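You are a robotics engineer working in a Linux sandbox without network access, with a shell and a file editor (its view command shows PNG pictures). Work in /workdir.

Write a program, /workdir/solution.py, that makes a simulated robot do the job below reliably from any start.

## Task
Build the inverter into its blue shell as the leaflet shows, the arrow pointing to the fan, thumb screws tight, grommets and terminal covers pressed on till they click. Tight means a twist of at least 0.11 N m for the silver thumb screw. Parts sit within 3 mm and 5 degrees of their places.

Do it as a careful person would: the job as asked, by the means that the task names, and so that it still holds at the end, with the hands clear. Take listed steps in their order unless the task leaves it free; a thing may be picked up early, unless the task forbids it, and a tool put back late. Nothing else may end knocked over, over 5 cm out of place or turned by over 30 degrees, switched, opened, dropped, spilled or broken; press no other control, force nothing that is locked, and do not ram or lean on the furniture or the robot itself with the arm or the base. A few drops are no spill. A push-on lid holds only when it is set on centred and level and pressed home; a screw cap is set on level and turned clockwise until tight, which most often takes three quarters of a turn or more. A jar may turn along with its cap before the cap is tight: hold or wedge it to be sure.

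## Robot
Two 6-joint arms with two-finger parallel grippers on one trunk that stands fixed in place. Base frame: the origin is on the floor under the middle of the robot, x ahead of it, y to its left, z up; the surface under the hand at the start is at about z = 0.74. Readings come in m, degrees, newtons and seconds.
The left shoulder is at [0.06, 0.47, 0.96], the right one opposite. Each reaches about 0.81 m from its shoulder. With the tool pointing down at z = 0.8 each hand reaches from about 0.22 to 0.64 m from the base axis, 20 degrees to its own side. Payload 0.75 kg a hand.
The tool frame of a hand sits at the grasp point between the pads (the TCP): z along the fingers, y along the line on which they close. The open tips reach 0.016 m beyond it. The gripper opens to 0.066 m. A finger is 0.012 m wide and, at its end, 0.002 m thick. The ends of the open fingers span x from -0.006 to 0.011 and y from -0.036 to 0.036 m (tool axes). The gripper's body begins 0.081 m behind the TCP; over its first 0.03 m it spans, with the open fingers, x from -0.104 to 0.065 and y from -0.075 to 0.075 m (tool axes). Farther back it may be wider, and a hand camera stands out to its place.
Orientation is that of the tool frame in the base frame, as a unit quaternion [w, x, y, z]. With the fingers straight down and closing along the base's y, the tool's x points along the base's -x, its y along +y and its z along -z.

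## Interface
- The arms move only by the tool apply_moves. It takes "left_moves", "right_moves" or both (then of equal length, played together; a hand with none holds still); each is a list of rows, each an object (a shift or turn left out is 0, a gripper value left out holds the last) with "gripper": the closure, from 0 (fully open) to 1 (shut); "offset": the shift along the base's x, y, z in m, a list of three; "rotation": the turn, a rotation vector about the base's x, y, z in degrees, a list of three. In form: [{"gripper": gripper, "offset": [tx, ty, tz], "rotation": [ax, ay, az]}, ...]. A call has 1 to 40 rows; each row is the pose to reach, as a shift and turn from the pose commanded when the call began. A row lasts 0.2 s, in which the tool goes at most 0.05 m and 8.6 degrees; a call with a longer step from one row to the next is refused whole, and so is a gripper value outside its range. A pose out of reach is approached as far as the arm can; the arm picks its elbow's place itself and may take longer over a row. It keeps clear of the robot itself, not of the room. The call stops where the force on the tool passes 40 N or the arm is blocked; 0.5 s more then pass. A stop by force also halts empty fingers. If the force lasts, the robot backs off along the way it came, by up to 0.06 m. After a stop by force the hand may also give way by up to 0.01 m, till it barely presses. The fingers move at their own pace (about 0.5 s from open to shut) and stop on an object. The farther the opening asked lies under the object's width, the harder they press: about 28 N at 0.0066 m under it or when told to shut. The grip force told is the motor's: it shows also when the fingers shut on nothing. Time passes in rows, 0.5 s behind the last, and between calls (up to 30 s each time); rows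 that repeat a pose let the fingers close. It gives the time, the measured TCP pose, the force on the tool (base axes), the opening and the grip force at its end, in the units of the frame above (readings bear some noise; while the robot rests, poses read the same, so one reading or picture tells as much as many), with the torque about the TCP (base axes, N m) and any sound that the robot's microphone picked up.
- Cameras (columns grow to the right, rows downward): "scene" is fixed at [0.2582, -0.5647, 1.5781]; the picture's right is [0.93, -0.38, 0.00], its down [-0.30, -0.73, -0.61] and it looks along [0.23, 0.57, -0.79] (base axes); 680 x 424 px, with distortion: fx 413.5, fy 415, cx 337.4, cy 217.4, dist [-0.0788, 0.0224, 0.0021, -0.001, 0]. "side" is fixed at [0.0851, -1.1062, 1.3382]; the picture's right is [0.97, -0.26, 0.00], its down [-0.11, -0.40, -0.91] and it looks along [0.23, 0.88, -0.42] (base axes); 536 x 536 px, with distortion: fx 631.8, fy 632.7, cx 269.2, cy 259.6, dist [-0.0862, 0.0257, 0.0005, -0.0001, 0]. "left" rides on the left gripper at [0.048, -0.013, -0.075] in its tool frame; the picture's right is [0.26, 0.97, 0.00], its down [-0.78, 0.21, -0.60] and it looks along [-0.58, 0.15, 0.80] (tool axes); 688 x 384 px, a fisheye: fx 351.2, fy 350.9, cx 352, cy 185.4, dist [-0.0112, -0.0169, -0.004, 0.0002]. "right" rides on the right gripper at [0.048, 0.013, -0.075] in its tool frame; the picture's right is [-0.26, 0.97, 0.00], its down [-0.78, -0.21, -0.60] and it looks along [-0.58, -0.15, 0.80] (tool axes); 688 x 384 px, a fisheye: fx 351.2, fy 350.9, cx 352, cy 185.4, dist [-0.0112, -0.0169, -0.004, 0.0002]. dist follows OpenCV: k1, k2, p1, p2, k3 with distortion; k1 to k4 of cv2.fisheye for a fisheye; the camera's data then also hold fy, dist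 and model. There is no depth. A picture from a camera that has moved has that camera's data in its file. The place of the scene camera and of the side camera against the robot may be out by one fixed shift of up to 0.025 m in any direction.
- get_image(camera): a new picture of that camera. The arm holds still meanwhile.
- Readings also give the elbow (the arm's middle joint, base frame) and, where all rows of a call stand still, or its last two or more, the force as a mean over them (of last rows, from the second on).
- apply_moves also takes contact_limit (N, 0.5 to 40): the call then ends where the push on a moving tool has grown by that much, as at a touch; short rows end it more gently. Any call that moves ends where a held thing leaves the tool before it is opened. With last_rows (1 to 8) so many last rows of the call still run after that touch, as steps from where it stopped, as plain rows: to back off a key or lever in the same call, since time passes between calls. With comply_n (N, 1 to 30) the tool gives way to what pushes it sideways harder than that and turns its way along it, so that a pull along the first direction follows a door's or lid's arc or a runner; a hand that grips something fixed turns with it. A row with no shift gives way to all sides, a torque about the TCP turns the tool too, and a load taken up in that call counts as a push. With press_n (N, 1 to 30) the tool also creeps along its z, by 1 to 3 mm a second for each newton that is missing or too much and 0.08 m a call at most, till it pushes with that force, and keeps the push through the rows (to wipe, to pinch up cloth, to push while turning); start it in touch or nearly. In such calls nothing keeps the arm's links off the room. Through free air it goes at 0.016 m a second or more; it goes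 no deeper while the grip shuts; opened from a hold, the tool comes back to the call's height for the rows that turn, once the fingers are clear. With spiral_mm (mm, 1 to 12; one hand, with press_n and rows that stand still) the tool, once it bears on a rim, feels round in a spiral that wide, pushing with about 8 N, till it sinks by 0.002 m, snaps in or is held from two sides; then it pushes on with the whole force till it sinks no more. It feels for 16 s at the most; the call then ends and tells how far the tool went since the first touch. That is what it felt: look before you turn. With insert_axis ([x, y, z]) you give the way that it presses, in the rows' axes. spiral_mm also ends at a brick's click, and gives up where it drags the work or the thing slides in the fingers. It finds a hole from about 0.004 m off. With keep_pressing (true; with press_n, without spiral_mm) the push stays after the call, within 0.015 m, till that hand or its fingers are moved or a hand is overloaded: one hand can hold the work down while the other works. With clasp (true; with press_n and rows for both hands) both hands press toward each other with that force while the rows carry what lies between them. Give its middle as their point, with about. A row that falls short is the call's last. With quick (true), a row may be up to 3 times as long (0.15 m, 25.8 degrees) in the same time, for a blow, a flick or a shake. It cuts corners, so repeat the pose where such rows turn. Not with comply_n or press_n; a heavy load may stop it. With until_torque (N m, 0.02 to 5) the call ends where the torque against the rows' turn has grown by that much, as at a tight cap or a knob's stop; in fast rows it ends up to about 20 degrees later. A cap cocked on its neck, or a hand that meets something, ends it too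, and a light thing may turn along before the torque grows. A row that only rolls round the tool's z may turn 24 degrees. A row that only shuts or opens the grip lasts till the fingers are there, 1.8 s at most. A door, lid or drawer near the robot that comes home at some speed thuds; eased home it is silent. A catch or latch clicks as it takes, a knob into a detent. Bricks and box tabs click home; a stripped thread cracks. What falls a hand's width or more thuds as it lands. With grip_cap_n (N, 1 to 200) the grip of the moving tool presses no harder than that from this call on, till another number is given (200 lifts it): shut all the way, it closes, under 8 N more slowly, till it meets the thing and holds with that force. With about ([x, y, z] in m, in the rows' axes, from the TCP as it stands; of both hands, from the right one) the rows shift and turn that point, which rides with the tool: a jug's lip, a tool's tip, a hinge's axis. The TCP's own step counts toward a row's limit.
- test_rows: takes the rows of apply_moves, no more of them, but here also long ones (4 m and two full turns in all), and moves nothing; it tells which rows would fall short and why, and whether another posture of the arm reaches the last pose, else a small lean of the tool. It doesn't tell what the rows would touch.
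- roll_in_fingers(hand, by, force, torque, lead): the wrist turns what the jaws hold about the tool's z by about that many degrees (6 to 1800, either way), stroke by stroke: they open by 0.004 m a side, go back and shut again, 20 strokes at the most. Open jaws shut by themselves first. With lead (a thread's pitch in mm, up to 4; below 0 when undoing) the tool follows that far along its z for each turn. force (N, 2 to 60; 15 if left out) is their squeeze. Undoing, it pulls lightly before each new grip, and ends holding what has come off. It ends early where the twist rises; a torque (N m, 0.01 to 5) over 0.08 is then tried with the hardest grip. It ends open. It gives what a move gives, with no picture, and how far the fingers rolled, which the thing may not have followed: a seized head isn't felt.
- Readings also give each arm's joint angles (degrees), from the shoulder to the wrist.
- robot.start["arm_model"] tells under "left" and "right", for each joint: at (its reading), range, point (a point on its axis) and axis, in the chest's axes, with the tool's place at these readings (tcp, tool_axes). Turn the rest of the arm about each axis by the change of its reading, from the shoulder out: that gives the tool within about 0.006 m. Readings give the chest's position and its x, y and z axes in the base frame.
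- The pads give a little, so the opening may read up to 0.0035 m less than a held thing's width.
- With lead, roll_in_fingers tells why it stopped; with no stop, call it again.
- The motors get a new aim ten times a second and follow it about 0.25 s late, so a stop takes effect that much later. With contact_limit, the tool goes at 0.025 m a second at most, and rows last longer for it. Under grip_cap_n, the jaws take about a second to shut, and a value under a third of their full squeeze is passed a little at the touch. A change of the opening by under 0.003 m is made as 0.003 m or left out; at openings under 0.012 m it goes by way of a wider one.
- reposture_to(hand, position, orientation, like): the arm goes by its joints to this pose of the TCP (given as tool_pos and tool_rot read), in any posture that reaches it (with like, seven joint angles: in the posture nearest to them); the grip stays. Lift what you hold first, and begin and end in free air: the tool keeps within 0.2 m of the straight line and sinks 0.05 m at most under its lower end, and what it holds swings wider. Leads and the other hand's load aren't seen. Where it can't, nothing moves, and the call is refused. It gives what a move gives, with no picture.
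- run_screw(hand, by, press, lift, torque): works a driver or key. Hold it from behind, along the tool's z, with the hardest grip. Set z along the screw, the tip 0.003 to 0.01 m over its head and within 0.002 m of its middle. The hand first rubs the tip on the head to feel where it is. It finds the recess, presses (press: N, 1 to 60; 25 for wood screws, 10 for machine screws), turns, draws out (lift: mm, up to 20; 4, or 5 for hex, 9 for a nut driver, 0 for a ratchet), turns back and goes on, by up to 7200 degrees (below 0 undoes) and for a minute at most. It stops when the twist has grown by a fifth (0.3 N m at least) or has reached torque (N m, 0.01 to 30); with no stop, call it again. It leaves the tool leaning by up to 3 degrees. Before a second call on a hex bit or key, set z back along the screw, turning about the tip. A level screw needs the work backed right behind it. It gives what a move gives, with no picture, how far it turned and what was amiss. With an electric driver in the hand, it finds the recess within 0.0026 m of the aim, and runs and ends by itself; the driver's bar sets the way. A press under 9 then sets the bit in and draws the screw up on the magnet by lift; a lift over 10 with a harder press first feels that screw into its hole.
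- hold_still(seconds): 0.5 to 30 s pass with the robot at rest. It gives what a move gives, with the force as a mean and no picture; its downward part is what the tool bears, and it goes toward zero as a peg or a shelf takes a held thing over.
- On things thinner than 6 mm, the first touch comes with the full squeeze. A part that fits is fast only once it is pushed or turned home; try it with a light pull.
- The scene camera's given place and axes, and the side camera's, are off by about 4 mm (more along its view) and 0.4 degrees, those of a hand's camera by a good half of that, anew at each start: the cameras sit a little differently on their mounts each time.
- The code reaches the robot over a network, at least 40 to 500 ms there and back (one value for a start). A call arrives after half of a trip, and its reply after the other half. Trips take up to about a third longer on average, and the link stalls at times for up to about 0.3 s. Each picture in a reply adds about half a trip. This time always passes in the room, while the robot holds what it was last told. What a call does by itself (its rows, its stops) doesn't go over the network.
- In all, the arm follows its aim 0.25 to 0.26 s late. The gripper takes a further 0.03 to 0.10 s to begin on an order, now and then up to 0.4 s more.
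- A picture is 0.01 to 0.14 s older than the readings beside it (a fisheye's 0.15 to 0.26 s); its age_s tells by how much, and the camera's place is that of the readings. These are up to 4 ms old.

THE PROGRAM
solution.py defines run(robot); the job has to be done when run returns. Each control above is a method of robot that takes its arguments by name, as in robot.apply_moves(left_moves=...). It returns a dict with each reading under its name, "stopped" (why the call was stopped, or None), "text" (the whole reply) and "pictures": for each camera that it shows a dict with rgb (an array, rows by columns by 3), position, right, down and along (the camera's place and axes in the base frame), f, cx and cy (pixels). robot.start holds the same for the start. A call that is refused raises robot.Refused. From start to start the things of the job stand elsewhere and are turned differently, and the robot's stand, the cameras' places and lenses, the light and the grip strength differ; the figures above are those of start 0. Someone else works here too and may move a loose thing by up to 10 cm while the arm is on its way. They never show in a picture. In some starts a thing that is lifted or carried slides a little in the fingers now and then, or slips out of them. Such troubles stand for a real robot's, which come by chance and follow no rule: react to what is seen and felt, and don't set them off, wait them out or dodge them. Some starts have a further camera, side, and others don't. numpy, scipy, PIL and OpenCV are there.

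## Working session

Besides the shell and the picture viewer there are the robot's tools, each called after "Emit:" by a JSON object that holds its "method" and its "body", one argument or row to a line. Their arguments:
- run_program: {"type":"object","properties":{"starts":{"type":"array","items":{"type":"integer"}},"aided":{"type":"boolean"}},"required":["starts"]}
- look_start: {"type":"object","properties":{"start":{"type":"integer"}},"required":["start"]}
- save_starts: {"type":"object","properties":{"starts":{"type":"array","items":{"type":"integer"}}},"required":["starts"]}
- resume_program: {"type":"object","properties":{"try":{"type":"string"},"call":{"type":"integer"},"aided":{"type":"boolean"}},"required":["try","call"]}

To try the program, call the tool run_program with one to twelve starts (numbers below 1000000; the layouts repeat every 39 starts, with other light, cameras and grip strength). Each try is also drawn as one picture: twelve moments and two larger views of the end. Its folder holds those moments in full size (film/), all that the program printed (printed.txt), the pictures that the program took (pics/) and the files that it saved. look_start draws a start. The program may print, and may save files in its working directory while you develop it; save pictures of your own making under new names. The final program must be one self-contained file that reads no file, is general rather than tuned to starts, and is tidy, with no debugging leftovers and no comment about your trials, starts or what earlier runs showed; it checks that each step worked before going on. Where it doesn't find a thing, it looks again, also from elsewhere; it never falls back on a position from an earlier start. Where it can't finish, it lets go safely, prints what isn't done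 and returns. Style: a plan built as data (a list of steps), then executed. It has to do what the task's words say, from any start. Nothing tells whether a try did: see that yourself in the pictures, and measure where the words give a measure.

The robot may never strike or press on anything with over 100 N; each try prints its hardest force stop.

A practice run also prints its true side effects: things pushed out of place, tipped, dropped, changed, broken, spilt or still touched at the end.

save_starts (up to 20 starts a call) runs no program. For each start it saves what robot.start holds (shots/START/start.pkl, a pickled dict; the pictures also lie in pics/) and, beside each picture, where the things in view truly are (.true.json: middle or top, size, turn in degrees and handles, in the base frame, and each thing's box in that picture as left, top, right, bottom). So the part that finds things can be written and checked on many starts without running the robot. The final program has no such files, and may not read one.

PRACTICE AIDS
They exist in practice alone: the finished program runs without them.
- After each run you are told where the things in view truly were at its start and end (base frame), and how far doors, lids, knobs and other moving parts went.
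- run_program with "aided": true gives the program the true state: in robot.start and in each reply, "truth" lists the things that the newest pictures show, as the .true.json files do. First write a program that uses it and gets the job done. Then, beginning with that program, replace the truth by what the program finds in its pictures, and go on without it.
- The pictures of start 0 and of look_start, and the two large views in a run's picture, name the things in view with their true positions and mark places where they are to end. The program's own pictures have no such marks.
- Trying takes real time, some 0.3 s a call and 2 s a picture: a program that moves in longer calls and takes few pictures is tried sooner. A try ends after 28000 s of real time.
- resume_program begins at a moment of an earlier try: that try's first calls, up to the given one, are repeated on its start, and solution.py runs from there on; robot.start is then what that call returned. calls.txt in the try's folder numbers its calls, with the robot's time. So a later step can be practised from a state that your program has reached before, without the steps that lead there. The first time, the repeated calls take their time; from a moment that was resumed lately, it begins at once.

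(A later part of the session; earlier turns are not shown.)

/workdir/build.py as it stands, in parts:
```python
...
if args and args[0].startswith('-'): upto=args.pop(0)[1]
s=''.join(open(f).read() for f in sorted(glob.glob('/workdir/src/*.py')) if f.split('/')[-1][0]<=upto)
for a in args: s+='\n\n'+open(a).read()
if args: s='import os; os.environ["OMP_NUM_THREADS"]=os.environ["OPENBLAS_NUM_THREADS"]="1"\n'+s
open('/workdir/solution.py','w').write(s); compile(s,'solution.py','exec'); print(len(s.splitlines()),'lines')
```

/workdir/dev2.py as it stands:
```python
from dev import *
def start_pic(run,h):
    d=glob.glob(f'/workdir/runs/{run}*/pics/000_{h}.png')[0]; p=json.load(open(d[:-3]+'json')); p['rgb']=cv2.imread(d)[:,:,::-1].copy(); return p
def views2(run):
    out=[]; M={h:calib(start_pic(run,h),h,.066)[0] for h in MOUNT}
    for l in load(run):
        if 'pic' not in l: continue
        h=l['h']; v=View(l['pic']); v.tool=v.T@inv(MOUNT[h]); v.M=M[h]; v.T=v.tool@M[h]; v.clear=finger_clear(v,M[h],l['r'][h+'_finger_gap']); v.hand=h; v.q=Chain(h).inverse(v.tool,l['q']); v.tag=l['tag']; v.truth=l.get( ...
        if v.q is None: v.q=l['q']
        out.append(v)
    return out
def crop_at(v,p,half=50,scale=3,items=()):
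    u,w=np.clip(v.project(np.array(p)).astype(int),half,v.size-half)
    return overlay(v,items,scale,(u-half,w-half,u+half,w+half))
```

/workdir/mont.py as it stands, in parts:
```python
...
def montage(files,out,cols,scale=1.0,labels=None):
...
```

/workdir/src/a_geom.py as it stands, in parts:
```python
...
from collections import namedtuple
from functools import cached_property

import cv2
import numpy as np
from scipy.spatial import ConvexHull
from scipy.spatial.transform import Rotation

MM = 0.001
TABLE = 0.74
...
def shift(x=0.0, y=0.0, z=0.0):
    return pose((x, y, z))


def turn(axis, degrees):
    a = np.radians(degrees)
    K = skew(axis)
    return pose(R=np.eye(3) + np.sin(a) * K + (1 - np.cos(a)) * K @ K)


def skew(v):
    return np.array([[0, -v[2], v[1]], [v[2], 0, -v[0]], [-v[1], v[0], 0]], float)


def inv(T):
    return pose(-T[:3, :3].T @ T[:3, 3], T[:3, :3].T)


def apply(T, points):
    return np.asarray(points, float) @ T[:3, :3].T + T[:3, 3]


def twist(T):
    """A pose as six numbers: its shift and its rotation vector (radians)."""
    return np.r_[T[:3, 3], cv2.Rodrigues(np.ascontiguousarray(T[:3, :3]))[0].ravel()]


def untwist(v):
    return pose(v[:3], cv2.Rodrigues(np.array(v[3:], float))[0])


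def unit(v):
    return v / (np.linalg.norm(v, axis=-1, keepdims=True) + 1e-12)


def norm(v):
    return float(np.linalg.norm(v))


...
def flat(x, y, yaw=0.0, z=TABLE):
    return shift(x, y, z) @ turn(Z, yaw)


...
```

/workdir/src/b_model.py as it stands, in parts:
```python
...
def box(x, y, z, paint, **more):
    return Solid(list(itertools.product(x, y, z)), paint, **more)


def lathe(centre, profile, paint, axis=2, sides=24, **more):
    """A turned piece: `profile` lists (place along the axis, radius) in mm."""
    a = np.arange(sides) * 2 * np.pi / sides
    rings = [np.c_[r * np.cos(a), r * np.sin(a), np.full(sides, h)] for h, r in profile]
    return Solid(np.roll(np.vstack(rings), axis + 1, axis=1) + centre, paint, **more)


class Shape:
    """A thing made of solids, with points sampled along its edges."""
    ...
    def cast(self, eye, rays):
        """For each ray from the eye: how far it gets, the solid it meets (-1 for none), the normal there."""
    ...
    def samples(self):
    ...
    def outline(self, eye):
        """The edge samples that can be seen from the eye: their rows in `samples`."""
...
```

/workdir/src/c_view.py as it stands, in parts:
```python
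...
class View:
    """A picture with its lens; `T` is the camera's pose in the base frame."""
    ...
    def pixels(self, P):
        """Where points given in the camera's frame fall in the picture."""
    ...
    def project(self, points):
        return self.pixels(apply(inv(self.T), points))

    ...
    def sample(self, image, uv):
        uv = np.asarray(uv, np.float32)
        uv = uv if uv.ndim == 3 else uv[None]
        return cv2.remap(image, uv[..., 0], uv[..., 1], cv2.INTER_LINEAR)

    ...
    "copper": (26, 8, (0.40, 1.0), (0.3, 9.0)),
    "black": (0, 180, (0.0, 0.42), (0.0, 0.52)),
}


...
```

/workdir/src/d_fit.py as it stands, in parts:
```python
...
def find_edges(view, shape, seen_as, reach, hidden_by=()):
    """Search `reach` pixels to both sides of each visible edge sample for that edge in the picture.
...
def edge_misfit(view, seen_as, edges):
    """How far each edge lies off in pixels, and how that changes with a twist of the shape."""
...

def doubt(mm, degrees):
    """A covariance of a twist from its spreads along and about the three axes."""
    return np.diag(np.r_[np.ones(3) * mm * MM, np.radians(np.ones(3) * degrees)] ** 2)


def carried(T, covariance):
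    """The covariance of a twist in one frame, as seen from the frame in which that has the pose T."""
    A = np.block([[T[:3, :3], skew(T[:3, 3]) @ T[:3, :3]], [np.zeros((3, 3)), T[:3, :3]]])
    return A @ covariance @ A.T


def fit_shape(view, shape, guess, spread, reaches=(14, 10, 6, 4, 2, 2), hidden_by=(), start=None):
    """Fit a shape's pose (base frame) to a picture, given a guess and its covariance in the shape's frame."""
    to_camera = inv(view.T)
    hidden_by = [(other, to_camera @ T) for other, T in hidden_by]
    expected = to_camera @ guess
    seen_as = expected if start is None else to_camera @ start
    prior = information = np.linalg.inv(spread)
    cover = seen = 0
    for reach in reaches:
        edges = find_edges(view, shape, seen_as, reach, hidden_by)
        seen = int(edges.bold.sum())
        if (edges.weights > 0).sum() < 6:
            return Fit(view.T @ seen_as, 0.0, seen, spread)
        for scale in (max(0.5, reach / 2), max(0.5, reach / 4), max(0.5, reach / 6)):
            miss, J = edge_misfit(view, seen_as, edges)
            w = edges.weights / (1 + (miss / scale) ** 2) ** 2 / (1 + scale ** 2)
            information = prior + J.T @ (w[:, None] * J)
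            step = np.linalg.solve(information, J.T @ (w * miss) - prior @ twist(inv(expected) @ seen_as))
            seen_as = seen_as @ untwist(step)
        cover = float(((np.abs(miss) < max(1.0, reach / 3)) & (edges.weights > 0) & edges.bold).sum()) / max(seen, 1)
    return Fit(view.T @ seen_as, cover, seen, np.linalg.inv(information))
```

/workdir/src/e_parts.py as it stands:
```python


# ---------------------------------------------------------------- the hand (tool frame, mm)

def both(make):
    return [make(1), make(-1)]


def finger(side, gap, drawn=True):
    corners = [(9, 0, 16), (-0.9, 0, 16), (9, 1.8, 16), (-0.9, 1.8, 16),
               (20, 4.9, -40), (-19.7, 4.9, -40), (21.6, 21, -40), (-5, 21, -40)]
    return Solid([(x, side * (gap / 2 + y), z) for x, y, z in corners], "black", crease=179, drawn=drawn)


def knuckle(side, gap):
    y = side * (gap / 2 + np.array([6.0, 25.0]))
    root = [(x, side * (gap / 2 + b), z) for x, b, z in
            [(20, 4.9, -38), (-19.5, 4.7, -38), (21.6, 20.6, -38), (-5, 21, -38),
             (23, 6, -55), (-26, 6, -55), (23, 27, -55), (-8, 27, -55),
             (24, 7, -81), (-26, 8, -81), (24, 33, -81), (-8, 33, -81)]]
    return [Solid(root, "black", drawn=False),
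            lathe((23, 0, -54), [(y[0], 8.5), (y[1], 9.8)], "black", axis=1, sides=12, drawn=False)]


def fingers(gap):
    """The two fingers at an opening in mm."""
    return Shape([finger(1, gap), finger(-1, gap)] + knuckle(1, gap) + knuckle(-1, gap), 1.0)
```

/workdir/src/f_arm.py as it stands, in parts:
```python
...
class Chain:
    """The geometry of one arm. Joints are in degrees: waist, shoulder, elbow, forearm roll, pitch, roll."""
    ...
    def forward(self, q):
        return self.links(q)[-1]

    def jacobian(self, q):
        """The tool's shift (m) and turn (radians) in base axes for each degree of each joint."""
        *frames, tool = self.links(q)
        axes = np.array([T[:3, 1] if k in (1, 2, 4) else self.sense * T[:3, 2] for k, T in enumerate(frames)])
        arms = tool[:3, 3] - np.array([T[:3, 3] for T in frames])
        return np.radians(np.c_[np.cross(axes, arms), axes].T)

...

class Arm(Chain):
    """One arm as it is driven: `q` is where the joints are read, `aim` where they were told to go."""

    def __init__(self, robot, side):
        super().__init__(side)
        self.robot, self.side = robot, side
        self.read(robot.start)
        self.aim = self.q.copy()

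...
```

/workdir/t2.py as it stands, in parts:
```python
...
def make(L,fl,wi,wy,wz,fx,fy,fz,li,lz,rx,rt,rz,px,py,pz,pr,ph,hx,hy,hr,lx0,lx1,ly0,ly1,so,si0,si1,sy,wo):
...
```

```bash
cd /workdir
python - <<'E'
import re
p='src/c_view.py'; s=open(p).read()
s=s.replace('''    "black": (0, 180, (0.0, 0.42), (0.0, 0.52)),
''','''    "black": (0, 180, (0.0, 0.42), (0.0, 0.52)),
    "any": (0, 180, (0.0, 1.0), (0.0, 9.0)),
''')
open(p,'w').write(s)
p='src/d_fit.py'; s=open(p).read()
a=s.index('def carried'); b=s.index('def fit_shape')
s=s[:a]+s[b:]
a=s.index('def doubt'); b=s.index('def fit_shape')
s=s[:a]+s[b:]
open(p,'w').write(s)
p='src/a_geom.py'; s=open(p).read()
s+='''

def adjoint(T):
    """Turns a twist in a frame into the same twist as seen from where that frame has the pose T."""
    return np.block([[T[:3, :3], skew(T[:3, 3]) @ T[:3, :3]], [np.zeros((3, 3)), T[:3, :3]]])


def doubt(mm, degrees):
    """A covariance of a twist from its spreads along and about the three axes."""
    return np.diag(np.r_[np.ones(3) * mm * MM, np.radians(np.ones(3) * degrees)] ** 2)


def carried(T, covariance):
    return adjoint(T) @ covariance @ adjoint(T).T
'''
s=s.replace("import numpy as np\n","import numpy as np\nfrom scipy.linalg import block_diag\n")
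open(p,'w').write(s)
E
cat >> src/e_parts.py <<'E'


# ---------------------------------------------------------------- the parts (own frames, mm)

CORNERS = list(itertools.product((1, -1), repeat=2))


def lower_shell():
    """Origin under the middle; the arrow lies on the flange at -y and points to -x."""
    solids = [box((-118, 118), (-46, 46), (0, 2), "blue"), box((-48.1, 8.3), (-68.1, -51.8), (8.5, 8.6), "yellow")]
    for a in (1, -1):
        solids += [box((-118, 118), (a * 43, a * 46), (0, 29.6), "blue"), box((-95, 95), (a * 46, a * 72), (0, 8.5), "blue"),
                   box((-85, 85), (a * 36.2, a * 43), (0, 4.9), "blue"), box((a * 85, a * 87.7), (-43, 43), (0, 10.1), "blue")]
    for a, b in CORNERS:
        solids += [lathe((a * 101, b * 37.5, 0), [(2, 4.27), (59, 4.27)], "brass", sides=12),
                   lathe((a * 101, b * 37.5, 0), [(59, 2.0), (59.1, 2.0)], "black", sides=12),
                   lathe((a * 70, b * 61, 0), [(8.5, 4.0), (8.6, 4.0)], "black", sides=12),
                   box((a * 115.5, a * 118), (b * 39.9, b * 43), (0, 29.6), "blue"),
                   box((a * 107.7, a * 110.3), (b * 39.9, b * 43), (0, 29.6), "blue")]
    return Shape(solids, 2.0)


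def upper_shell():
    solids = [box((-118, 118), (-46, 46), (28.9, 30.9), "blue")]
    solids += [box((-118, 118), (a * 43, a * 46), (0, 28.9), "blue") for a in (1, -1)]
    solids += [box((-73, 73), (y - 0.8, y + 0.8), (30.9, 42), "blue") for y in (-20, -12, -4, 4, 12, 20)]
    solids += [lathe((a * 101, b * 37.5, 0), [(30.9, 2.6), (31, 2.6)], "any", sides=12) for a, b in CORNERS]
    return Shape(solids, 2.0)


def fan_end():
    """Origin in the middle of the plate's lower edge; +y is inward, the red terminal at +x."""
    solids = [box((-42.5, 42.5), (-1, 1), (0, 55), "black"), box((-19.4, 19.4), (1, 14.4), (5, 42.3), "black"),
              lathe((0, 0, 22), [(-2.2, 18), (-1, 18)], "any", axis=1, sides=12, drawn=False)]
    for x, paint in ((27.1, "red"), (-27.1, "black")):
        solids += [lathe((x, 0, 42), [(-1, 7.1), (-22.5, 6.8), (-24, 5.3)], paint, axis=1, sides=16, crease=60),
                   lathe((x, 0, 42), [(1, 4.3), (8.8, 4.3)], "brass", axis=1, sides=8, crease=60)]
    return Shape(solids, 1.5)


def outlet_end():
    """Origin in the middle of the plate's lower edge; +y is inward."""
    return Shape([box((-42.5, 42.5), (-1, 1), (0, 55), "black"), box((-33.1, 20.1), (-5.5, -1), (2.7, 49.1), "black"),
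                  box((-30.8, -9.4), (1, 18.6), (5.3, 45.9), "black"), box((-3.7, 17.6), (1, 18.6), (5.3, 45.9), "black"),
                  box((22.6, 30), (-4.4, -1), (28.5, 45.4), "red"), box((22.1, 30.5), (1, 5.9), (28.5, 45.4), "black")], 1.5)


def circuit_board():
    """Origin on the bench under the middle; the heat sink is at -x, +y."""
    solids = [box((-84, 84), (-41.1, 41.1), (1.5, 3.1), "green"), box((-54.9, 10.9), (18.85, 40.8), (27.3, 47.5), "white"),
              box((-54.9, 10.9), (18.85, 22), (3.1, 27.3), "white", drawn=False),
              box((-44.4, -0.7), (-10.3, 4), (47.1, 47.4), "yellow"), box((-44.1, -1), (-10.3, 4), (3.1, 47.1), "black", drawn=False),
              box((-44.4, -44.1), (-10.3, 4), (7, 47.4), "yellow"), box((-1, -0.7), (-10.3, 4), (7, 47.4), "yellow"),
              box((-35.4, -9.7), (-17.3, 12), (10, 39.4), "any", drawn=False), box((16, 74), (-41, -36), (3.1, 22), "any", drawn=False),
              lathe((74.5, -15.7, 21.9), [(-7.4, 14.2), (-3.4, 18.2), (3.4, 18.2), (7.4, 14.2)], "copper", axis=0, sides=14, crease=90),
              box((55.7, 78.9), (5, 13.8), (3.1, 23.4), "red")]
    for x, y, radius, top in ((4, -31.1, 7, 38.3), (-66.3, -17.5, 5.7, 29.5), (-66.3, -0.2, 5.7, 29.5)):
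        solids += [lathe((x, y, 0), [(3.1, radius + 0.6), (top - 0.1, radius + 0.6)], "black", sides=12, drawn=False),
                   lathe((x, y, 0), [(top - 0.1, radius), (top, radius)], "white", sides=12)]
    return Shape(solids, 2.0)


def liner():
    return Shape([box((-83.5, 83.5), (-34, 34), (0, 1), "pale")]
                 + [box((-83.5, 83.5), (a * 33.2, a * 34), (1, 4), "pale") for a in (1, -1)], 2.0)


def pad():
    return Shape([box((-30, 30), (-10, 10), (-1.5, 1.5), "pink")], 1.5)


def grommet():
    """Origin in the middle of the head, the peg along -z. So it is with the screw and the covers."""
    return Shape([lathe((0, 0, 0), [(-4.3, 7.5), (4.3, 7.5)], "black"), lathe((0, 0, 0), [(-12.7, 3.6), (-4.3, 3.6)], "black", sides=12),
                  lathe((0, 0, 0), [(4.3, 3.05), (4.5, 3.05)], "brass", sides=16)], 1.0)


def screw():
    return Shape([lathe((0, 0, 0), [(-4.5, 7.4), (4.5, 7.4)], "silver"), lathe((0, 0, 0), [(-7.5, 3.5), (-4.5, 3.5)], "silver", sides=12),
                  lathe((0, 0, 0), [(-17.5, 1.5), (-7.5, 1.5)], "silver", sides=12)], 0.7)


def cover(paint):
    return Shape([lathe((0, 0, 0), [(-9.5, 9.4), (9.5, 9.4)], paint)], 1.0)
E
python - <<'E'
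p='/workdir/src/f_arm.py'; s=open(p).read()
a=s.index('class Arm(Chain)')
open('/workdir/exp/old_arm.py','w').write(s[a:])
open(p,'w').write(s[:a].rstrip()+'\n')
E
cat > src/g_world.py <<'E'


# ---------------------------------------------------------------- what is known of where things are

class Belief:
    """The joint covariance of the errors of all frames (an extended Kalman filter)."""

    def __init__(self):
        self.frames, self.P = [], np.zeros((0, 0))

    def learn(self, slope, before, change, after):
        """Take in that a twist with this slope and the covariance `before` was found to be `change`, within `after`."""
        gain = self.P @ slope.T @ np.linalg.inv(before)
        self.P = self.P - gain @ (before - after) @ gain.T
        self.P = (self.P + self.P.T) / 2
        for frame, step in zip(self.frames, (gain @ change).reshape(-1, 6)):
            frame.correct(step)


class Frame:
    """An uncertain pose `T` in a parent frame, or in the base frame. Its error is a twist in its own axes."""

    def __init__(self, belief, parent, T, spread):
        self.belief, self.parent, self.T = belief, parent, T
        self.slot = slice(len(belief.P), len(belief.P) + 6)
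        belief.frames.append(self)
        belief.P = block_diag(belief.P, spread)

    @property
    def pose(self):
        return self.parent.pose @ self.T if self.parent else self.T

    def slope(self, against=None):
        """How the errors of all frames show in this one's pose, or in its pose against another frame."""
        H = adjoint(inv(self.T)) @ self.parent.slope() if self.parent else np.zeros((6, len(self.belief.P)))
        H[:, self.slot] += np.eye(6)
        return H - adjoint(inv(self.pose) @ against.pose) @ against.slope() if against else H

    def spread(self, against=None):
        H = self.slope(against)
        return H @ self.belief.P @ H.T

    def correct(self, step):
        self.T = self.T @ untwist(step)

    def loosen(self, spread, kept=1.0):
        """Let the frame have moved by `spread`, keeping only a share of its earlier error."""
        P = self.belief.P
        P[self.slot] *= kept
        P[:, self.slot] *= kept
        P[self.slot, self.slot] += spread

    def put(self, parent, T, spread):
        self.parent, self.T = parent, T
        self.loosen(spread, 0.0)

    def attach(self, parent):
        """From now on ride with another frame."""
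        A = np.eye(len(self.belief.P))
        A[self.slot] = self.slope(parent)
        self.belief.P = A @ self.belief.P @ A.T
        self.T = inv(parent.pose) @ self.pose if parent else self.pose
        self.parent = parent


class Joints(Frame):
    """The tool's pose by the joints' readings `q`, each of which is off by an unknown `offset`."""

    def __init__(self, belief, chain, q):
        super().__init__(belief, None, None, np.diag(np.array([1.0, 0.5, 0.7, 2.5, 1.2, 2.5]) ** 2))
        self.chain, self.q, self.offset = chain, q, np.zeros(6)

    @property
    def pose(self):
        return self.chain.forward(self.q + self.offset)

    def slope(self, against=None):
        H = np.zeros((6, len(self.belief.P)))
        H[:, self.slot] = adjoint(pose(R=self.pose[:3, :3].T)) @ self.chain.jacobian(self.q + self.offset)
        return H

    def correct(self, step):
        self.offset = self.offset + step


class Thing(Frame):
    def __init__(self, belief, name, shape):
        super().__init__(belief, None, shift(z=-1), doubt(0, 0))
        self.name, self.shape = name, shape

    def level_doubt(self, mm, degrees):
        """A covariance in the thing's own axes from spreads along and about the base's axes."""
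        return carried(pose(R=self.pose[:3, :3].T), doubt(mm, degrees))

    def rest_at(self, T, mm=10.0, degrees=8.0):
        """Take the thing to stand about here, level and at a known height."""
        self.parent, self.T = None, T
        self.put(None, T, self.level_doubt([mm, mm, 0.3], [0.15, 0.15, degrees]))
E
cat > src/h_arm.py <<'E'


# ---------------------------------------------------------------- driving an arm

STIFFNESS = np.array([2.4, 4.6, 4.0, 0.7, 2.3, 0.15])  # N m for each degree
FINGER_TRAVEL = 66.0


class Arm:
    """One arm. `q` is where its joints are read, `aim` where they were told to go, `tool` where the fingers truly are."""

    def __init__(self, robot, side, belief):
        self.robot, self.side, self.chain = robot, side, Chain(side)
        self.joints = Joints(belief, self.chain, np.delete(robot.start[side + "_joint angles"], 2))
        self.tool = Frame(belief, self.joints, np.eye(4), doubt(0.8, 0.3))
        self.read(robot.start)
        self.mount = inv(self.chain.forward(self.q)) @ View(robot.start["pictures"][side]).T
        self.camera = Frame(belief, self.tool, self.mount, carried(inv(self.mount), doubt(0.1, 0.1)) + doubt(2.2, 0.25))
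        self.aim, self.way, self.bias = self.q.copy(), np.zeros(6), np.zeros(6)

    @property
    def q(self):
        return self.joints.q

    def read(self, reply):
        self.reply = reply
        self.gap = reply[self.side + "_finger_gap"] / MM
        self.force = np.array(reply[self.side + "_contact_force"])
        w, x, y, z = reply[self.side + "_tool_rot"]
        self.note(pose(reply[self.side + "_tool_pos"], Rotation.from_quat([x, y, z, w]).as_matrix()),
                  np.delete(reply[self.side + "_joint angles"], 2))

    def note(self, T, q):
        """Take in the tool's pose as read. What the offsets leave unexplained fades as the posture changes."""
        for _ in range(2):
            J = self.chain.jacobian(q) / np.array([1e-4] * 3 + [1e-3] * 3)[:, None]
            now = self.chain.forward(q)
            miss = np.r_[(T - now)[:3, 3] / 1e-4, now[:3, :3] @ twist(inv(now) @ T)[3:] / 1e-3]
            q = q + np.linalg.solve(J.T @ J + np.eye(6) / 0.1 ** 2, J.T @ miss)
        moved = norm((q - self.q) * (1, 1, 1, 0.5, 0.5, 0.3))
        kept = np.exp(-moved / 40)
        self.tool.T = untwist(kept * twist(self.tool.T))
        self.tool.loosen((1 - kept ** 2) * doubt(0.9, 0.35) + min(1.0, moved) * doubt(0.12, 0.05), kept)
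        self.joints.q = q
E
cat > dev.py <<'E'
import os; os.environ["OMP_NUM_THREADS"]=os.environ["OPENBLAS_NUM_THREADS"]="1"
import pickle,glob,json,os,sys,time
for _f in sorted(glob.glob('/workdir/src/*.py')): exec(compile(open(_f).read(),_f,'exec'))
from mont import montage
np.set_printoptions(linewidth=200,precision=2,suppress=True)
def load(run,name='log'): return pickle.load(open(glob.glob(f'/workdir/runs/{run}*/{name}.pkl')[0],'rb'))
def overlay(view,items,scale=2,crop=None,gamma=0.75):
    im=(255*(view.rgb[:,:,::-1]/255.)**gamma).astype(np.uint8)
    im=cv2.resize(im,None,fx=scale,fy=scale,interpolation=cv2.INTER_CUBIC)
    cols=[(0,0,255),(0,255,0),(255,0,255),(0,255,255),(255,255,0)]
    for k,(shape,T) in enumerate(items):
        Tc=inv(view.T)@T
        idx=shape.outline(inv(Tc)[:3,3]); P=apply(Tc,shape.samples[idx,:3]); uv=view.pixels(P[P[:,2]>.01])
        for u,v in (uv+.5)*scale-.5:
            if -5<u<1e4 and -5<v<1e4: cv2.circle(im,(int(round(u)),int(round(v))),0 if scale<2.5 else 1,cols[k%5],-1)
    if crop is not None:
        x0,y0,x1,y1=[int(c*scale) for c in crop]; im=im[y0:y1,x0:x1]
    return np.ascontiguousarray(im)
def crop_at(v,p,half=50,scale=3,items=()):
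    u,w=np.clip(v.project(np.array(p)).astype(int),half,v.size-half)
    return overlay(v,items,scale,(u-half,w-half,u+half,w+half))
def rect(v,F,o,ax,ay,x,y,res=5,gamma=.6,step=10):
    xs=np.arange(x[0],x[1],1/res); ys=np.arange(y[1],y[0],-1/res); P=np.array(o)+xs[None,:,None]*np.array(ax)+ys[:,None,None]*np.array(ay)
    uv=v.project(apply(F,P*MM)).astype(np.float32); im=cv2.remap(v.rgb[:,:,::-1].copy(),uv[...,0],uv[...,1],cv2.INTER_CUBIC); im=(255*(im/255.)**gamma).astype(np.uint8)
    for a in range(-400,400,step):
        for b in range(-400,400,step):
            if x[0]<a<x[1] and y[0]<b<y[1]: cv2.circle(im,(int((a-x[0])*res),int((y[1]-b)*res)),1,(0,255,255),-1)
        if x[0]<a<x[1]: cv2.putText(im,str(a),(int((a-x[0])*res)-10,im.shape[0]-4),0,.35,(0,255,0),1)
        if y[0]<a<y[1]: cv2.putText(im,str(a),(1,int((y[1]-a)*res)+4),0,.35,(0,255,0),1)
    return im
def tune(make,params,obs,fixed=(),rounds=(4,3,2,2),prior=1.0,verbose=True):
    """obs: list of dict(view,T,spread[,guess,extra]); joint fit of the dims and each pose (Schur)"""
    P=dict(params); names=[k for k in P if k not in fixed]; P0=dict(P)
    for o in obs: o.setdefault('guess',o['T'].copy())
    for reach in rounds:
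        H=np.eye(len(names))/prior**2/25; b=np.array([P0[k]-P[k] for k in names])/prior**2/25; cov=[]
        sh=make(**P); S=sh.samples; D=[]
        for k in names:
            s2=make(**{**P,k:P[k]+0.01}); d=np.zeros((len(S),3))
            for si,(a,c) in enumerate(zip(sh.solids,s2.solids)):
                dc=(c.corners-a.corners)/0.01
                if not np.abs(dc).max()>1e-9 or not a.drawn: continue
                rows=np.flatnonzero(S[:,13]==si); j=0
                for e in a.edges:
                    cnt=max(1,round(norm(e[1]-e[0])/sh.spacing)); t=((np.arange(cnt)+.5)/cnt)[:,None]
                    i0=np.abs(a.corners-e[0]).sum(1).argmin(); i1=np.abs(a.corners-e[1]).sum(1).argmin()
                    d[rows[j:j+cnt]]=dc[i0]*(1-t)+dc[i1]*t; j+=cnt
            D.append(d)
        D=np.array(D)
        for o in obs:
            v=o['view']
            f=fit_shape(v,sh,o['guess'],o['spread'],(reach,),start=o['T'],hidden_by=o.get('hid',())); o['T']=f.T; o['cover']=f.cover; cov.append(f.cover)
            sa=inv(v.T)@f.T; e=find_edges(v,sh,sa,reach,[(a,inv(v.T)@b_) for a,b_ in o.get('hid',())])
            if len(e.index)<6: continue
            miss,J=edge_misfit(v,sa,e); sc=max(.6,reach/3); w=e.weights/(1+(miss/sc)**2)**2
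            Jd=np.einsum('knj,nj->nk',D[:,e.index],J[:,:3])
            pr=np.linalg.inv(o['spread']); A=pr+J.T@(w[:,None]*J); B=J.T@(w[:,None]*Jd); g=J.T@(w*miss)-pr@twist(inv(o['guess'])@f.T)
            H+=Jd.T@(w[:,None]*Jd)-B.T@np.linalg.solve(A,B); b+=Jd.T@(w*miss)-B.T@np.linalg.solve(A,g)
        st=np.linalg.solve(H,b)
        for k,s in zip(names,st): P[k]+=s
    sd=np.sqrt(np.diag(np.linalg.inv(H)))
    if verbose: print('cover',np.round(np.percentile(cov,[0,10,50,90]),2),', '.join(f'{k}={P[k]:.2f}'+(f'(±{s:.1f})' if s>.15 else '') for k,s in zip(names,sd)))
    return P
def read_pic(path):
    p=json.load(open(path[:-3]+'json')); p['rgb']=cv2.imread(path)[:,:,::-1].copy(); return p
def start_of(s): return pickle.load(open(f'/workdir/shots/{s}/start.pkl','rb'))
E
mkdir -p old && mv t[0-9]*.py dev2.py mk.py kin0.py c0.pkl err.pkl P*.pkl old/ && rm -f V010.pkl; python -c "
from dev import *
s=start_of(8); print(s.keys()); print({k:v for k,v in s['pictures']['left'].items() if k!='rgb'})"
```

```text
dict_keys(['stopped', 'text', 'time', 'left_tool_pos', 'left_tool_rot', 'left_contact_force', 'left_moment', 'left_finger_gap', 'left_grasp_force', 'left_joint angles', 'left_elbow', 'right_tool_pos', 'right_tool_rot', 'right_contact_force', 'right_moment', 'right_finger_gap', 'right_grasp_force', 'right_joint angles', 'right_elbow', 'chest position', 'chest axes', 'pictures', 'arm_model'])
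{'position': array([0.28, 0.11, 1.1 ]), 'right': array([-0.25,  0.97,  0.01]), 'down': array([0.78, 0.2 , 0.59]), 'along': array([ 0.57,  0.16, -0.81]), 'f': 351.2, 'cx': 352.0, 'cy': 185.4, 'fy': 350.9, 'dist': array([-0.01, -0.02, -0.  ,  0.  ]), 'model': 'fisheye', 'age_s': 0.239}
```

```bash
cd /workdir && cat >> src/h_arm.py <<'E'

    # ---- seeing

    def take(self, picture):
        """A picture of this hand's camera, placed as well as is known, with the fingers masked."""
        view = View(picture)
        self.note(view.T @ inv(self.mount), self.q)
        view.frame, view.T = self.camera, self.camera.pose
        width, height = view.size
        rays = view.rays(np.stack(np.meshgrid(np.arange(1, width, 3), np.arange(1, height, 3)), -1))
        own = self.camera.T
        hidden = (fingers(round(self.gap * 2) / 2).cast(own[:3, 3], rays @ own[:3, :3].T)[1] >= 0) | (rays[:, 2] < 0.5)
        hidden = cv2.resize(hidden.reshape((height + 1) // 3, -1).astype(np.uint8), (width, height), interpolation=cv2.INTER_NEAREST)
        view.clear = 1 - cv2.dilate(hidden, np.ones((5, 5), np.uint8))
        return view

    def look(self):
        return self.take(self.robot.get_image(camera=self.side)["pictures"][self.side])

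    def sight_fingers(self, picture):
        """Find how the camera sits on the hand from the open fingers in its picture."""
        view = View(picture, self.camera.pose)
        view.frame = self.camera
        return measure(view, self.tool, fingers(round(self.gap * 2) / 2), floor=doubt(0.1, 0.1), least=0.3)
E
cat >> src/g_world.py <<'E'


def measure(view, frame, shape, hidden_by=(), least=0.4, floor=doubt(0.15, 0.12)):
    """Fit a shape where its frame is believed to be, and learn from the fit if that is a good one.

    Returns the fit, and whether it was believed.
    """
    view.T = view.frame.pose
    guess, slope = frame.pose, frame.slope(view.frame)
    spread = slope @ frame.belief.P @ slope.T + floor
    points = shape.corners[::max(1, len(shape.corners) // 24)]
    sway = np.sqrt([np.trace(carried(shift(*-p), spread)[:3, :3]) for p in points])
    pixels = np.median(sway * view.f[0] / np.linalg.norm(apply(guess, points) - view.T[:3, 3], axis=1))
    reaches = [r for r in (40, 28, 20, 14, 10) if r < 2.5 * pixels] + [6, 4, 2, 2]
    fit = fit_shape(view, shape, guess, spread, reaches, hidden_by)
    change = twist(inv(guess) @ fit.T)
    believed = fit.cover >= least and fit.seen >= 12 and change @ np.linalg.solve(spread, change) < 30
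    if believed:
        frame.belief.learn(slope, spread, change, fit.spread)
        view.T = view.frame.pose
    return fit, believed
E
sed -i 's/^from functools import cached_property/from functools import cache, cached_property/' src/a_geom.py
sed -i 's/^def fingers(gap):/@cache\ndef fingers(gap):/' src/e_parts.py
cat > truthpose.py <<'E'
def true_pose(t):
    """pose of a part's own frame from a truth entry (resting parts)"""
    n=t['name']; F=flat(*t['centre'][:2],t['yaw']); lo,hi=t['foot_top_z']
    if 'fan' in n: return F@shift(0,.0055,.003)
    if 'outlet' in n: return F@shift(0,-.006,.003)
    if 'board' in n: return F@turn(Z,-90)
    if 'liner' in n: return F@shift(z=lo-TABLE)
    if 'pad' in n: return F@shift(z=t['centre'][2]-TABLE)@turn(X,t['tilt'])
    if 'grommet' in n: return F@shift(z=lo-TABLE+.0127)
    if 'cover' in n: return F@shift(z=.0095)
    if 'screw' in n: return F@shift(z=.0074)@turn(X,90)@shift(z=.0065)
    return F
KINDS={'lower':lower_shell,'upper':upper_shell,'fan':fan_end,'outlet':outlet_end,'board':circuit_board,'liner':liner,'pad':pad,'grommet':grommet,'screw':screw,'cover':lambda:cover('black')}
def kind_of(t): return [k for k in KINDS if k in t['name']][0]
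E
cat > r1.py <<'E'
from dev import *
exec(open('truthpose.py').read())
class R: pass
out=[]
for s in (0,8,15):
    run=f'010_start{s}'; rb=R(); rb.start=start_of(s); B=Belief(); A={h:Arm(rb,h,B) for h in ('left','right')}
    for h,a in A.items():
        f,ok=a.sight_fingers(read_pic(f'runs/{run}/pics/000_{h}.png')); print(h,round(f.cover,2),ok,twist(inv(a.mount)@a.camera.T)*[1e3,1e3,1e3,57,57,57],np.sqrt(np.diag(a.camera.spread(a.tool)))*[1e3,1e3,1e3,57,57,57])
    things=[]
    for t in load(run,'truth'):
        k=kind_of(t); th=Thing(B,k,KINDS[k]()); th.rest_at(true_pose(t),6,.1 if k in('grommet','cover') else 3); th.t=t; things.append(th)
        if k in('fan','outlet'): th.loosen(doubt(1,[3,.3,.3]))
        if k=='pad': th.loosen(doubt(1,[10,.3,.3]))
        if k=='liner': th.loosen(doubt(1,.3))
    t0=time.time(); stats={}
    for l in load(run):
        if 'pic' not in l: continue
        a=A[l['h']]; a.read(l['r']); v=a.take(l['pic'])
        for th in sorted(things,key=lambda t:-np.ptp(t.shape.corners,axis=0).prod()):
            if th.name=='screw': continue
            P=apply(inv(v.T),th.pose[:3,3])
            if norm(P)>.4 or P[2]<.45*norm(P): continue
            hid=[(o.shape,o.pose) for o in things if o is not th and norm(o.pose[:3,3]-th.pose[:3,3])<.2 and o.name not in('screw','grommet','cover')]
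            g=th.pose; sp=th.spread(a.camera)+doubt(.15,.12)
            f,ok=measure(v,th,th.shape,hid); c=twist(inv(g)@f.T)
            if f.seen>12: stats.setdefault(th.name,[]).append((f.cover,ok,c@np.linalg.solve(sp,c),norm(c[:3])*1e3))
        v.tag=l['tag']; v.run=run; v.frame=None; v.things=[(t.name,t.pose) for t in things]; v.__dict__.pop('colour',None); out.append(v)
    print(run,'time',round(time.time()-t0),{h:a.joints.offset for h,a in A.items()})
    for th in things:
        if th.name!='screw': print(' ',th.name,twist(inv(true_pose(th.t))@th.pose)*[1e3,1e3,1e3,57,57,57],end='')
        if th.name in stats: x=np.array(stats.pop(th.name)); print(' n',len(x),'ok',x[:,1].sum(),'cover',np.percentile(x[:,0],[10,50]),'mah',np.percentile(x[:,2],[50,90]),'mm',np.percentile(x[:,3],[50,90]),end='')
        if th.name!='screw': print()
pickle.dump(out,open('V010.pkl','wb'))
E
python r1.py
```

```text
left 0.95 True [ 0.16  1.74  5.11  0.03  0.04 -0.08] [0.27 0.22 0.16 0.12 0.14 0.1 ]
right 0.96 True [-1.83 -0.65 -4.81  0.2  -0.13  0.25] [0.3  0.22 0.17 0.13 0.16 0.1 ]
010_start0 time 13 {'left': array([ 0.74,  0.38, -0.64, -2.93,  1.93, -0.85]), 'right': array([-0.45, -0.19,  0.11,  1.58,  0.74,  5.49])}
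  lower [-4.41 -0.91  0.15  0.03 -0.09 -0.21] n 37 ok 37.0 cover [0.55 0.69] mah [1.27 3.93] mm [1.39 3.03]
  liner [-2.27 -4.6   0.3   0.03 -0.    0.16] n 34 ok 34.0 cover [0.57 0.79] mah [1.72 6.12] mm [0.58 2.  ]
  board [-2.7  -4.8   0.59 -0.1  -0.02 -0.13] n 32 ok 25.0 cover [0.38 0.52] mah [0.84 2.04] mm [0.72 1.66]
  pad [-2.55 -4.06 -0.72 -2.66  0.1   0.36] n 22 ok 22.0 cover [0.83 0.94] mah [0.57 2.47] mm [0.3  0.57]
  upper [-1.88 -3.09  0.32  0.14  0.01 -0.23] n 33 ok 33.0 cover [0.83 0.97] mah [0.69 2.38] mm [0.84 1.29]
  fan [ 3.07 -4.82  0.15 -2.58  0.08  0.1 ] n 34 ok 26.0 cover [0.18 0.57] mah [0.37 1.37] mm [0.31 0.91]
  outlet [-2.8  -0.34  0.44 -3.16 -0.14  0.01] n 36 ok 31.0 cover [0.33 0.63] mah [0.47 1.22] mm [0.22 0.64]
  grommet [-1.16  5.65 -0.06 -0.01 -0.02  0.  ] n 58 ok 55.0 cover [0.52 0.89] mah [0.58 1.45] mm [0.31 1.28]
  grommet [ 2.24 -0.53 -0.05 -0.    0.01 -0.  ]
  grommet [ 5.14  0.56 -0.09 -0.01 -0.01  0.  ]
  grommet [ 0.79  3.53 -0.36 -0.01 -0.01  0.  ]
  cover [-3.71 -0.08 -0.14  0.03 -0.04  0.  ] n 19 ok 19.0 cover [0.87 0.97] mah [0.22 0.53] mm [0.19 0.36]
left 0.98 True [-0.62 -0.47  2.65  0.16  0.14 -0.19] [0.28 0.23 0.16 0.13 0.15 0.1 ]
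right 0.99 True [-1.4   2.54 -4.78  0.15 -0.04  0.18] [0.27 0.22 0.17 0.13 0.15 0.1 ]
010_start8 time 13 {'left': array([-1.84, -0.09, -0.36,  4.15,  1.71,  0.17]), 'right': array([-0.41, -0.29,  0.2 ,  1.7 , -0.51, -2.86])}
  lower [-1.6  -0.08  0.03  0.08 -0.02  0.42] n 40 ok 40.0 cover [0.52 0.62] mah [1.44 4.72] mm [1.78 4.06]
  liner [-1.91 -2.64  0.21  0.05  0.15  0.51] n 35 ok 34.0 cover [0.7 0.8] mah [1.2  3.11] mm [0.45 0.85]
  board [ 1.07  3.38  0.56 -0.16 -0.05  0.8 ] n 32 ok 32.0 cover [0.43 0.56] mah [0.82 3.23] mm [0.87 1.84]
  pad [-2.65 -2.34 -0.59  1.74  0.04  0.56] n 22 ok 20.0 cover [0.42 0.71] mah [0.67 1.96] mm [0.35 0.87]
  upper [-1.62  1.36  0.29  0.09 -0.1   0.64] n 31 ok 31.0 cover [0.73 0.97] mah [1.52 6.29] mm [0.98 2.29]
  fan [-1.45 -4.62 -0.01 -2.27  0.07  0.36] n 32 ok 32.0 cover [0.48 0.67] mah [0.89 2.26] mm [0.43 1.1 ]
  outlet [ 2.05 -0.2   0.39 -3.25 -0.04  0.31] n 30 ok 28.0 cover [0.47 0.62] mah [0.76 2.25] mm [0.32 0.71]
  grommet [ 0.25  0.16  0.01 -0.01 -0.01  0.  ] n 89 ok 88.0 cover [0.74 0.93] mah [0.37 1.79] mm [0.26 0.71]
  grommet [ 2.4   0.37 -0.03 -0.03  0.02 -0.  ]
  grommet [-1.14  1.84 -0.08  0.03 -0.01  0.  ]
  grommet [-0.91 -1.02 -0.13  0.01  0.01  0.  ]
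  cover [-1.87  1.32 -0.62  0.06  0.01 -0.  ] n 24 ok 24.0 cover [0.85 0.95] mah [0.2  0.74] mm [0.13 0.53]
left 0.96 True [ 1.25  2.19  2.99  0.02  0.05 -0.16] [0.27 0.22 0.16 0.13 0.15 0.1 ]
right 0.92 True [-2.7  -1.8   2.28  0.07  0.03  0.22] [0.29 0.21 0.17 0.12 0.16 0.1 ]
010_start15 time 14 {'left': array([ 0.23, -0.37, -0.35, -1.39,  1.22, -1.23]), 'right': array([ 0.59, -0.27,  0.18, -0.77, -0.93,  1.11])}
  lower [-1.56  2.    0.35  0.09 -0.19  0.51] n 41 ok 40.0 cover [0.57 0.72] mah [2.92 8.65] mm [2.03 5.43]
  liner [-2.36 -2.23  0.4   0.74  0.13  0.3 ] n 37 ok 36.0 cover [0.62 0.8 ] mah [1.66 8.88] mm [0.51 2.72]
  board [-0.58 -3.2   0.26  0.11  0.13  0.46] n 29 ok 25.0 cover [0.28 0.54] mah [2.68 7.55] mm [1.72 2.93]
  pad [-3.25 -0.63  1.79  1.84 -0.1   0.01] n 26 ok 26.0 cover [0.76 0.98] mah [0.52 2.72] mm [0.23 0.97]
  upper [-1.47  1.41  0.02  0.11  0.    0.64] n 38 ok 38.0 cover [0.83 0.97] mah [1.36 4.28] mm [1.22 2.06]
  fan [-0.97 -5.29 -0.35 -2.45  0.17  0.34] n 40 ok 38.0 cover [0.45 0.64] mah [0.76 1.74] mm [0.43 1.2 ]
  outlet [ 1.44  0.38 -0.22 -3.13 -0.03  0.36] n 32 ok 26.0 cover [0.36 0.56] mah [1.06 2.02] mm [0.33 0.59]
  grommet [-1.48 -1.98 -0.36 -0.01 -0.01 -0.  ] n 83 ok 83.0 cover [0.76 0.93] mah [0.37 2.34] mm [0.28 0.91]
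  grommet [-1.11  3.29  0.41  0.01 -0.04 -0.  ]
  grommet [-1.49  0.49 -0.45  0.01 -0.01  0.  ]
  grommet [-3.29 -1.15 -0.01  0.03  0.04  0.  ]
  cover [-3.57  0.89 -0.26  0.04  0.02  0.  ] n 20 ok 20.0 cover [0.88 0.98] mah [0.36 1.11] mm [0.22 0.59]
```

```bash
cd /workdir && sed -i 's/+ doubt(2.2, 0.25))/+ doubt([2.0, 2.0, 4.0], 0.25))/' src/h_arm.py && cat > r2.py <<'E'
from dev import *
ALL=pickle.load(open('V010.pkl','rb'))
def where(v,k): return [T for n,T in v.things if n==k][0]
def best(Ff,normal,centre,n=3,size=.05):
    out=[]
    for v in ALL:
        F=Ff(v); c=apply(F,np.array(centre)*MM); d=v.T[:3,3]-c; P=c+np.random.default_rng(0).uniform(-1,1,(60,3))*size*[1,1,.2] if np.isscalar(size) and False else apply(F,np.array(centre)*MM+np.random.default_rng(0).uniform(-1,1,(60,3))*size)
        uv=v.project(P); ok=((uv>0)&(uv<v.size-1)).all(1)&(apply(inv(v.T),P)[:,2]>0.02); vis=(v.sample(v.clear,uv)[0]*ok).mean()
        out.append((unit(d)@F[:3,:3]@unit(np.array(normal,float))*vis**2/norm(d)**.3,len(out),v))
    return [o[2] for o in sorted(out,reverse=True)[:n]]
RACK=lambda v: flat(*where(v,'outlet')[:2,3],0)
STAND=lambda v: flat(*where(v,'liner')[:2,3],0)
if __name__=='__main__':
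    ims=[]
    for v in best(RACK,(0,0,1),(0,35,0),3,np.array([.06,.07,0])): ims.append(rect(v,RACK(v),(0,0,3),X,Y,(-70,70),(-35,105),4))
    for v in best(RACK,(1,0,1),(40,35,0),1,np.array([.02,.07,0]))+best(RACK,(-1,0,.6),(-40,35,0),2,np.array([.02,.07,0])): ims.append(crop_at(v,apply(RACK(v),[0,.035,.01]),140,2))
    for v in best(STAND,(0,0,1),(70,0,0),1,np.array([.06,.07,0])): ims.append(rect(v,STAND(v),(0,0,3),X,Y,(-20,120),(-70,70),4))
    for v in best(STAND,(0,1,.3),(30,50,0),1,np.array([.06,.03,0]))+best(STAND,(0,-1,.3),(30,-50,0),1,np.array([.06,.03,0])): ims.append(crop_at(v,apply(STAND(v),[0.03,0,.01]),140,2))
    montage(ims,'v/a.png',3)
E
python r2.py
```

```text
(no output)
```

View /workdir/v/a.png

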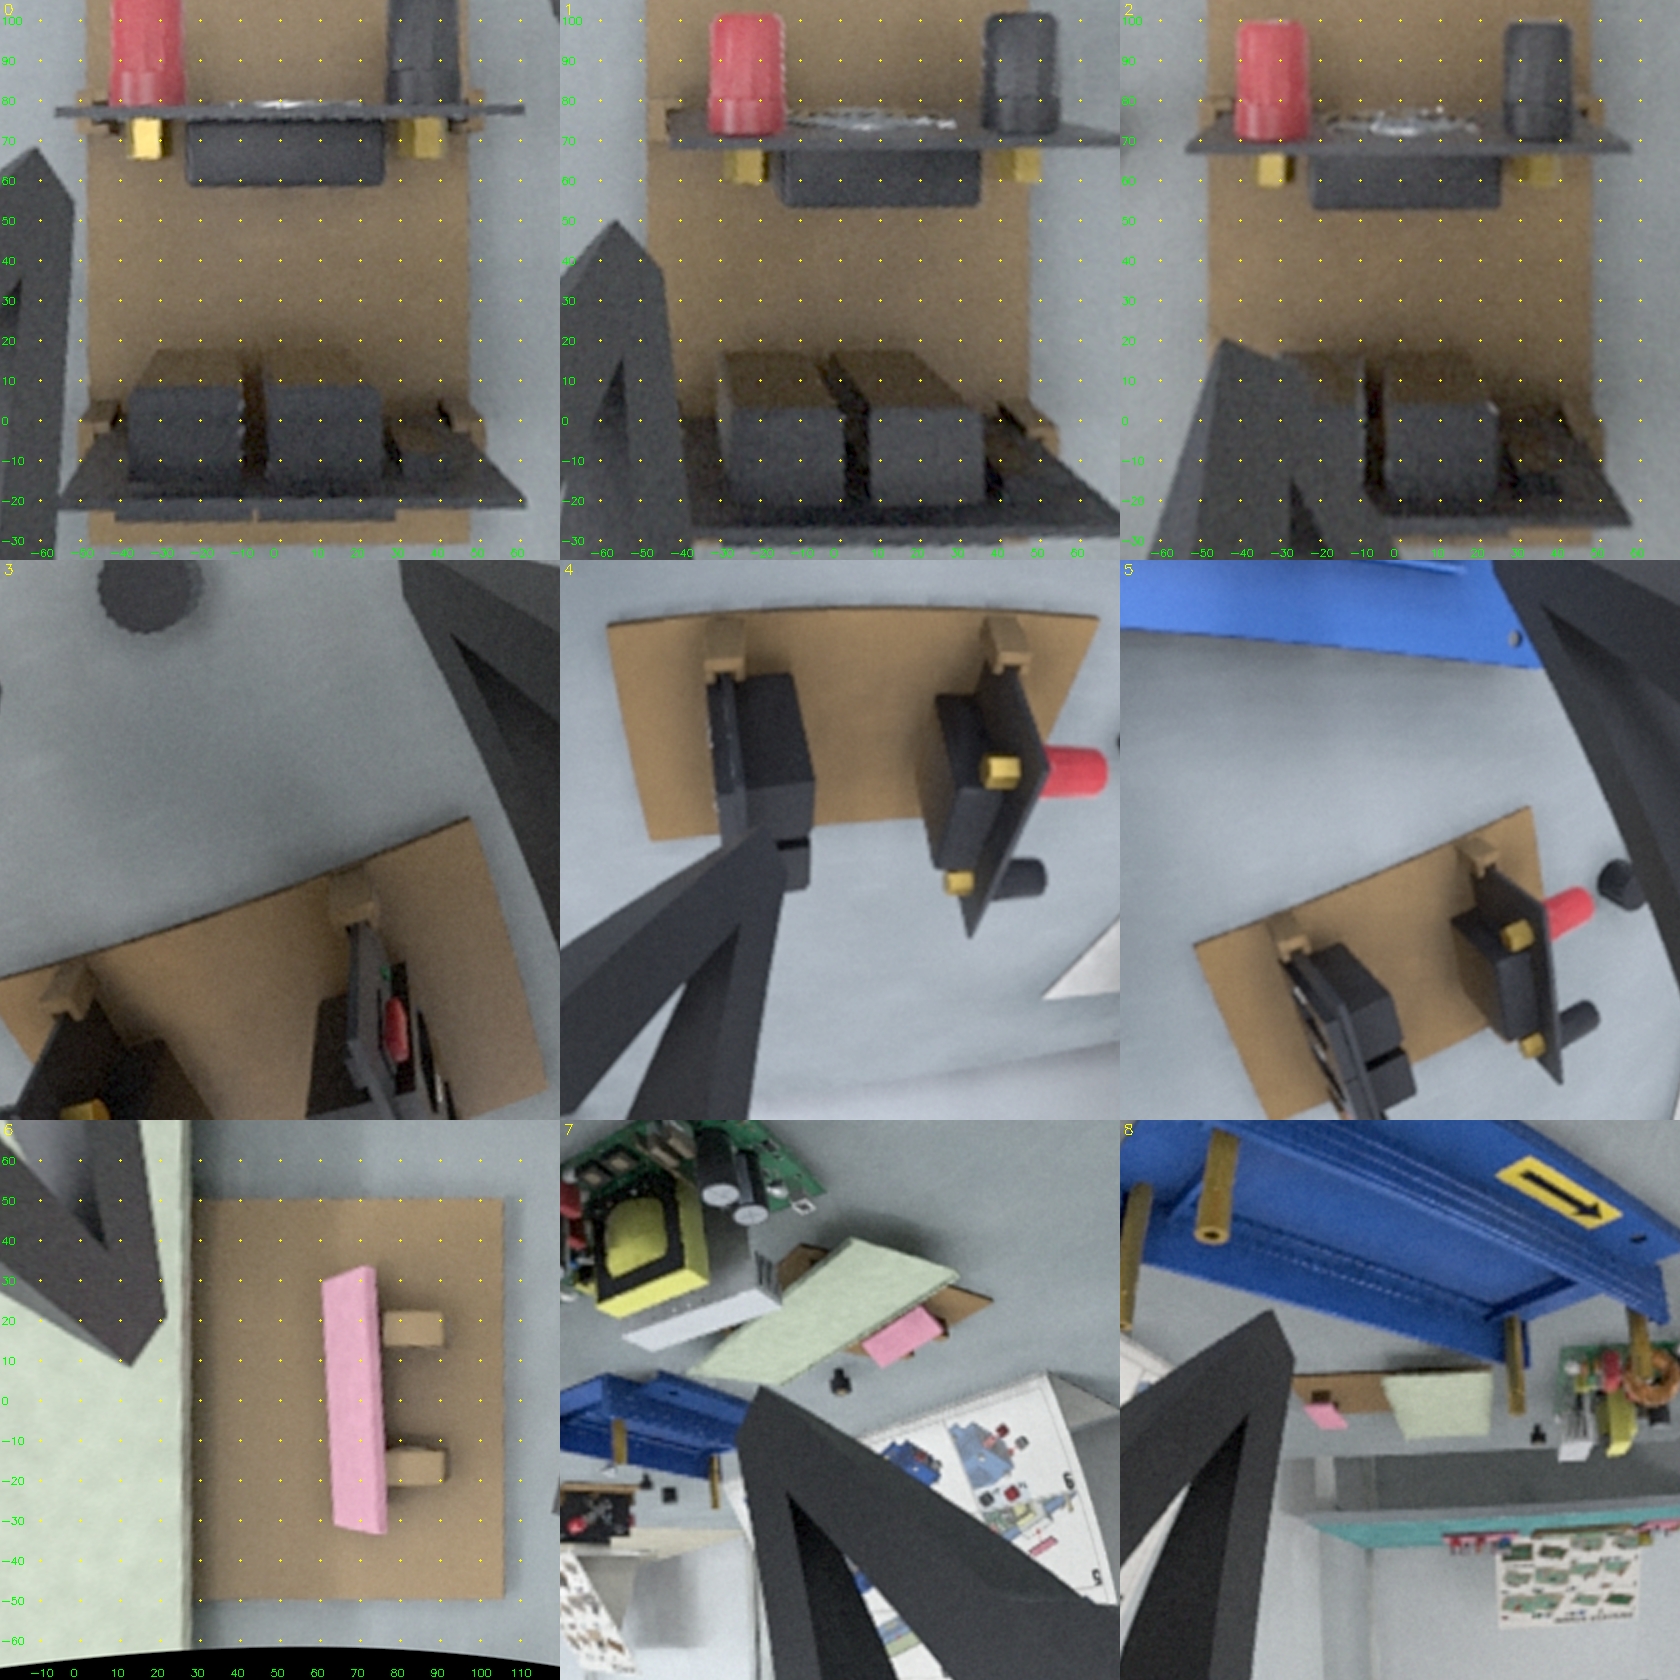

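```bash
cd /workdir && cat > r3.py <<'E'
from r2 import *
STRIP=lambda v: flat(where(v,'liner')[0,3]-.165,where(v,'liner')[1,3]-.275,0)
ims=[]
for v in best(STRIP,(0,0,1),(0,70,0),2,np.array([.02,.08,0]))+best(STRIP,(0,0,1),(0,-70,0),2,np.array([.02,.08,0])): ims.append(rect(v,STRIP(v),(0,0,14),Y,-X,(-160,160),(-30,30),5))
montage(ims,'v/a.png',1)
ims=[]
for v in best(STRIP,(-1,0,1),(450,0,100),4,np.array([.05,.2,.12])): 
    print(v.run,v.T[:3,3]); ims.append(overlay(v,[],1.2))
montage(ims,'v/b.png',2)
a=cv2.imread('v/a.png'); b=cv2.imread('v/b.png'); cv2.imwrite('v/a.png',np.vstack([a,b[:,:a.shape[1]]]))
E
python r3.py
```

```text
010_start0 [0.22 0.07 0.88]
010_start0 [0.31 0.   0.98]
010_start15 [ 0.07 -0.36  0.91]
010_start8 [ 0.09 -0.22  0.9 ]
```

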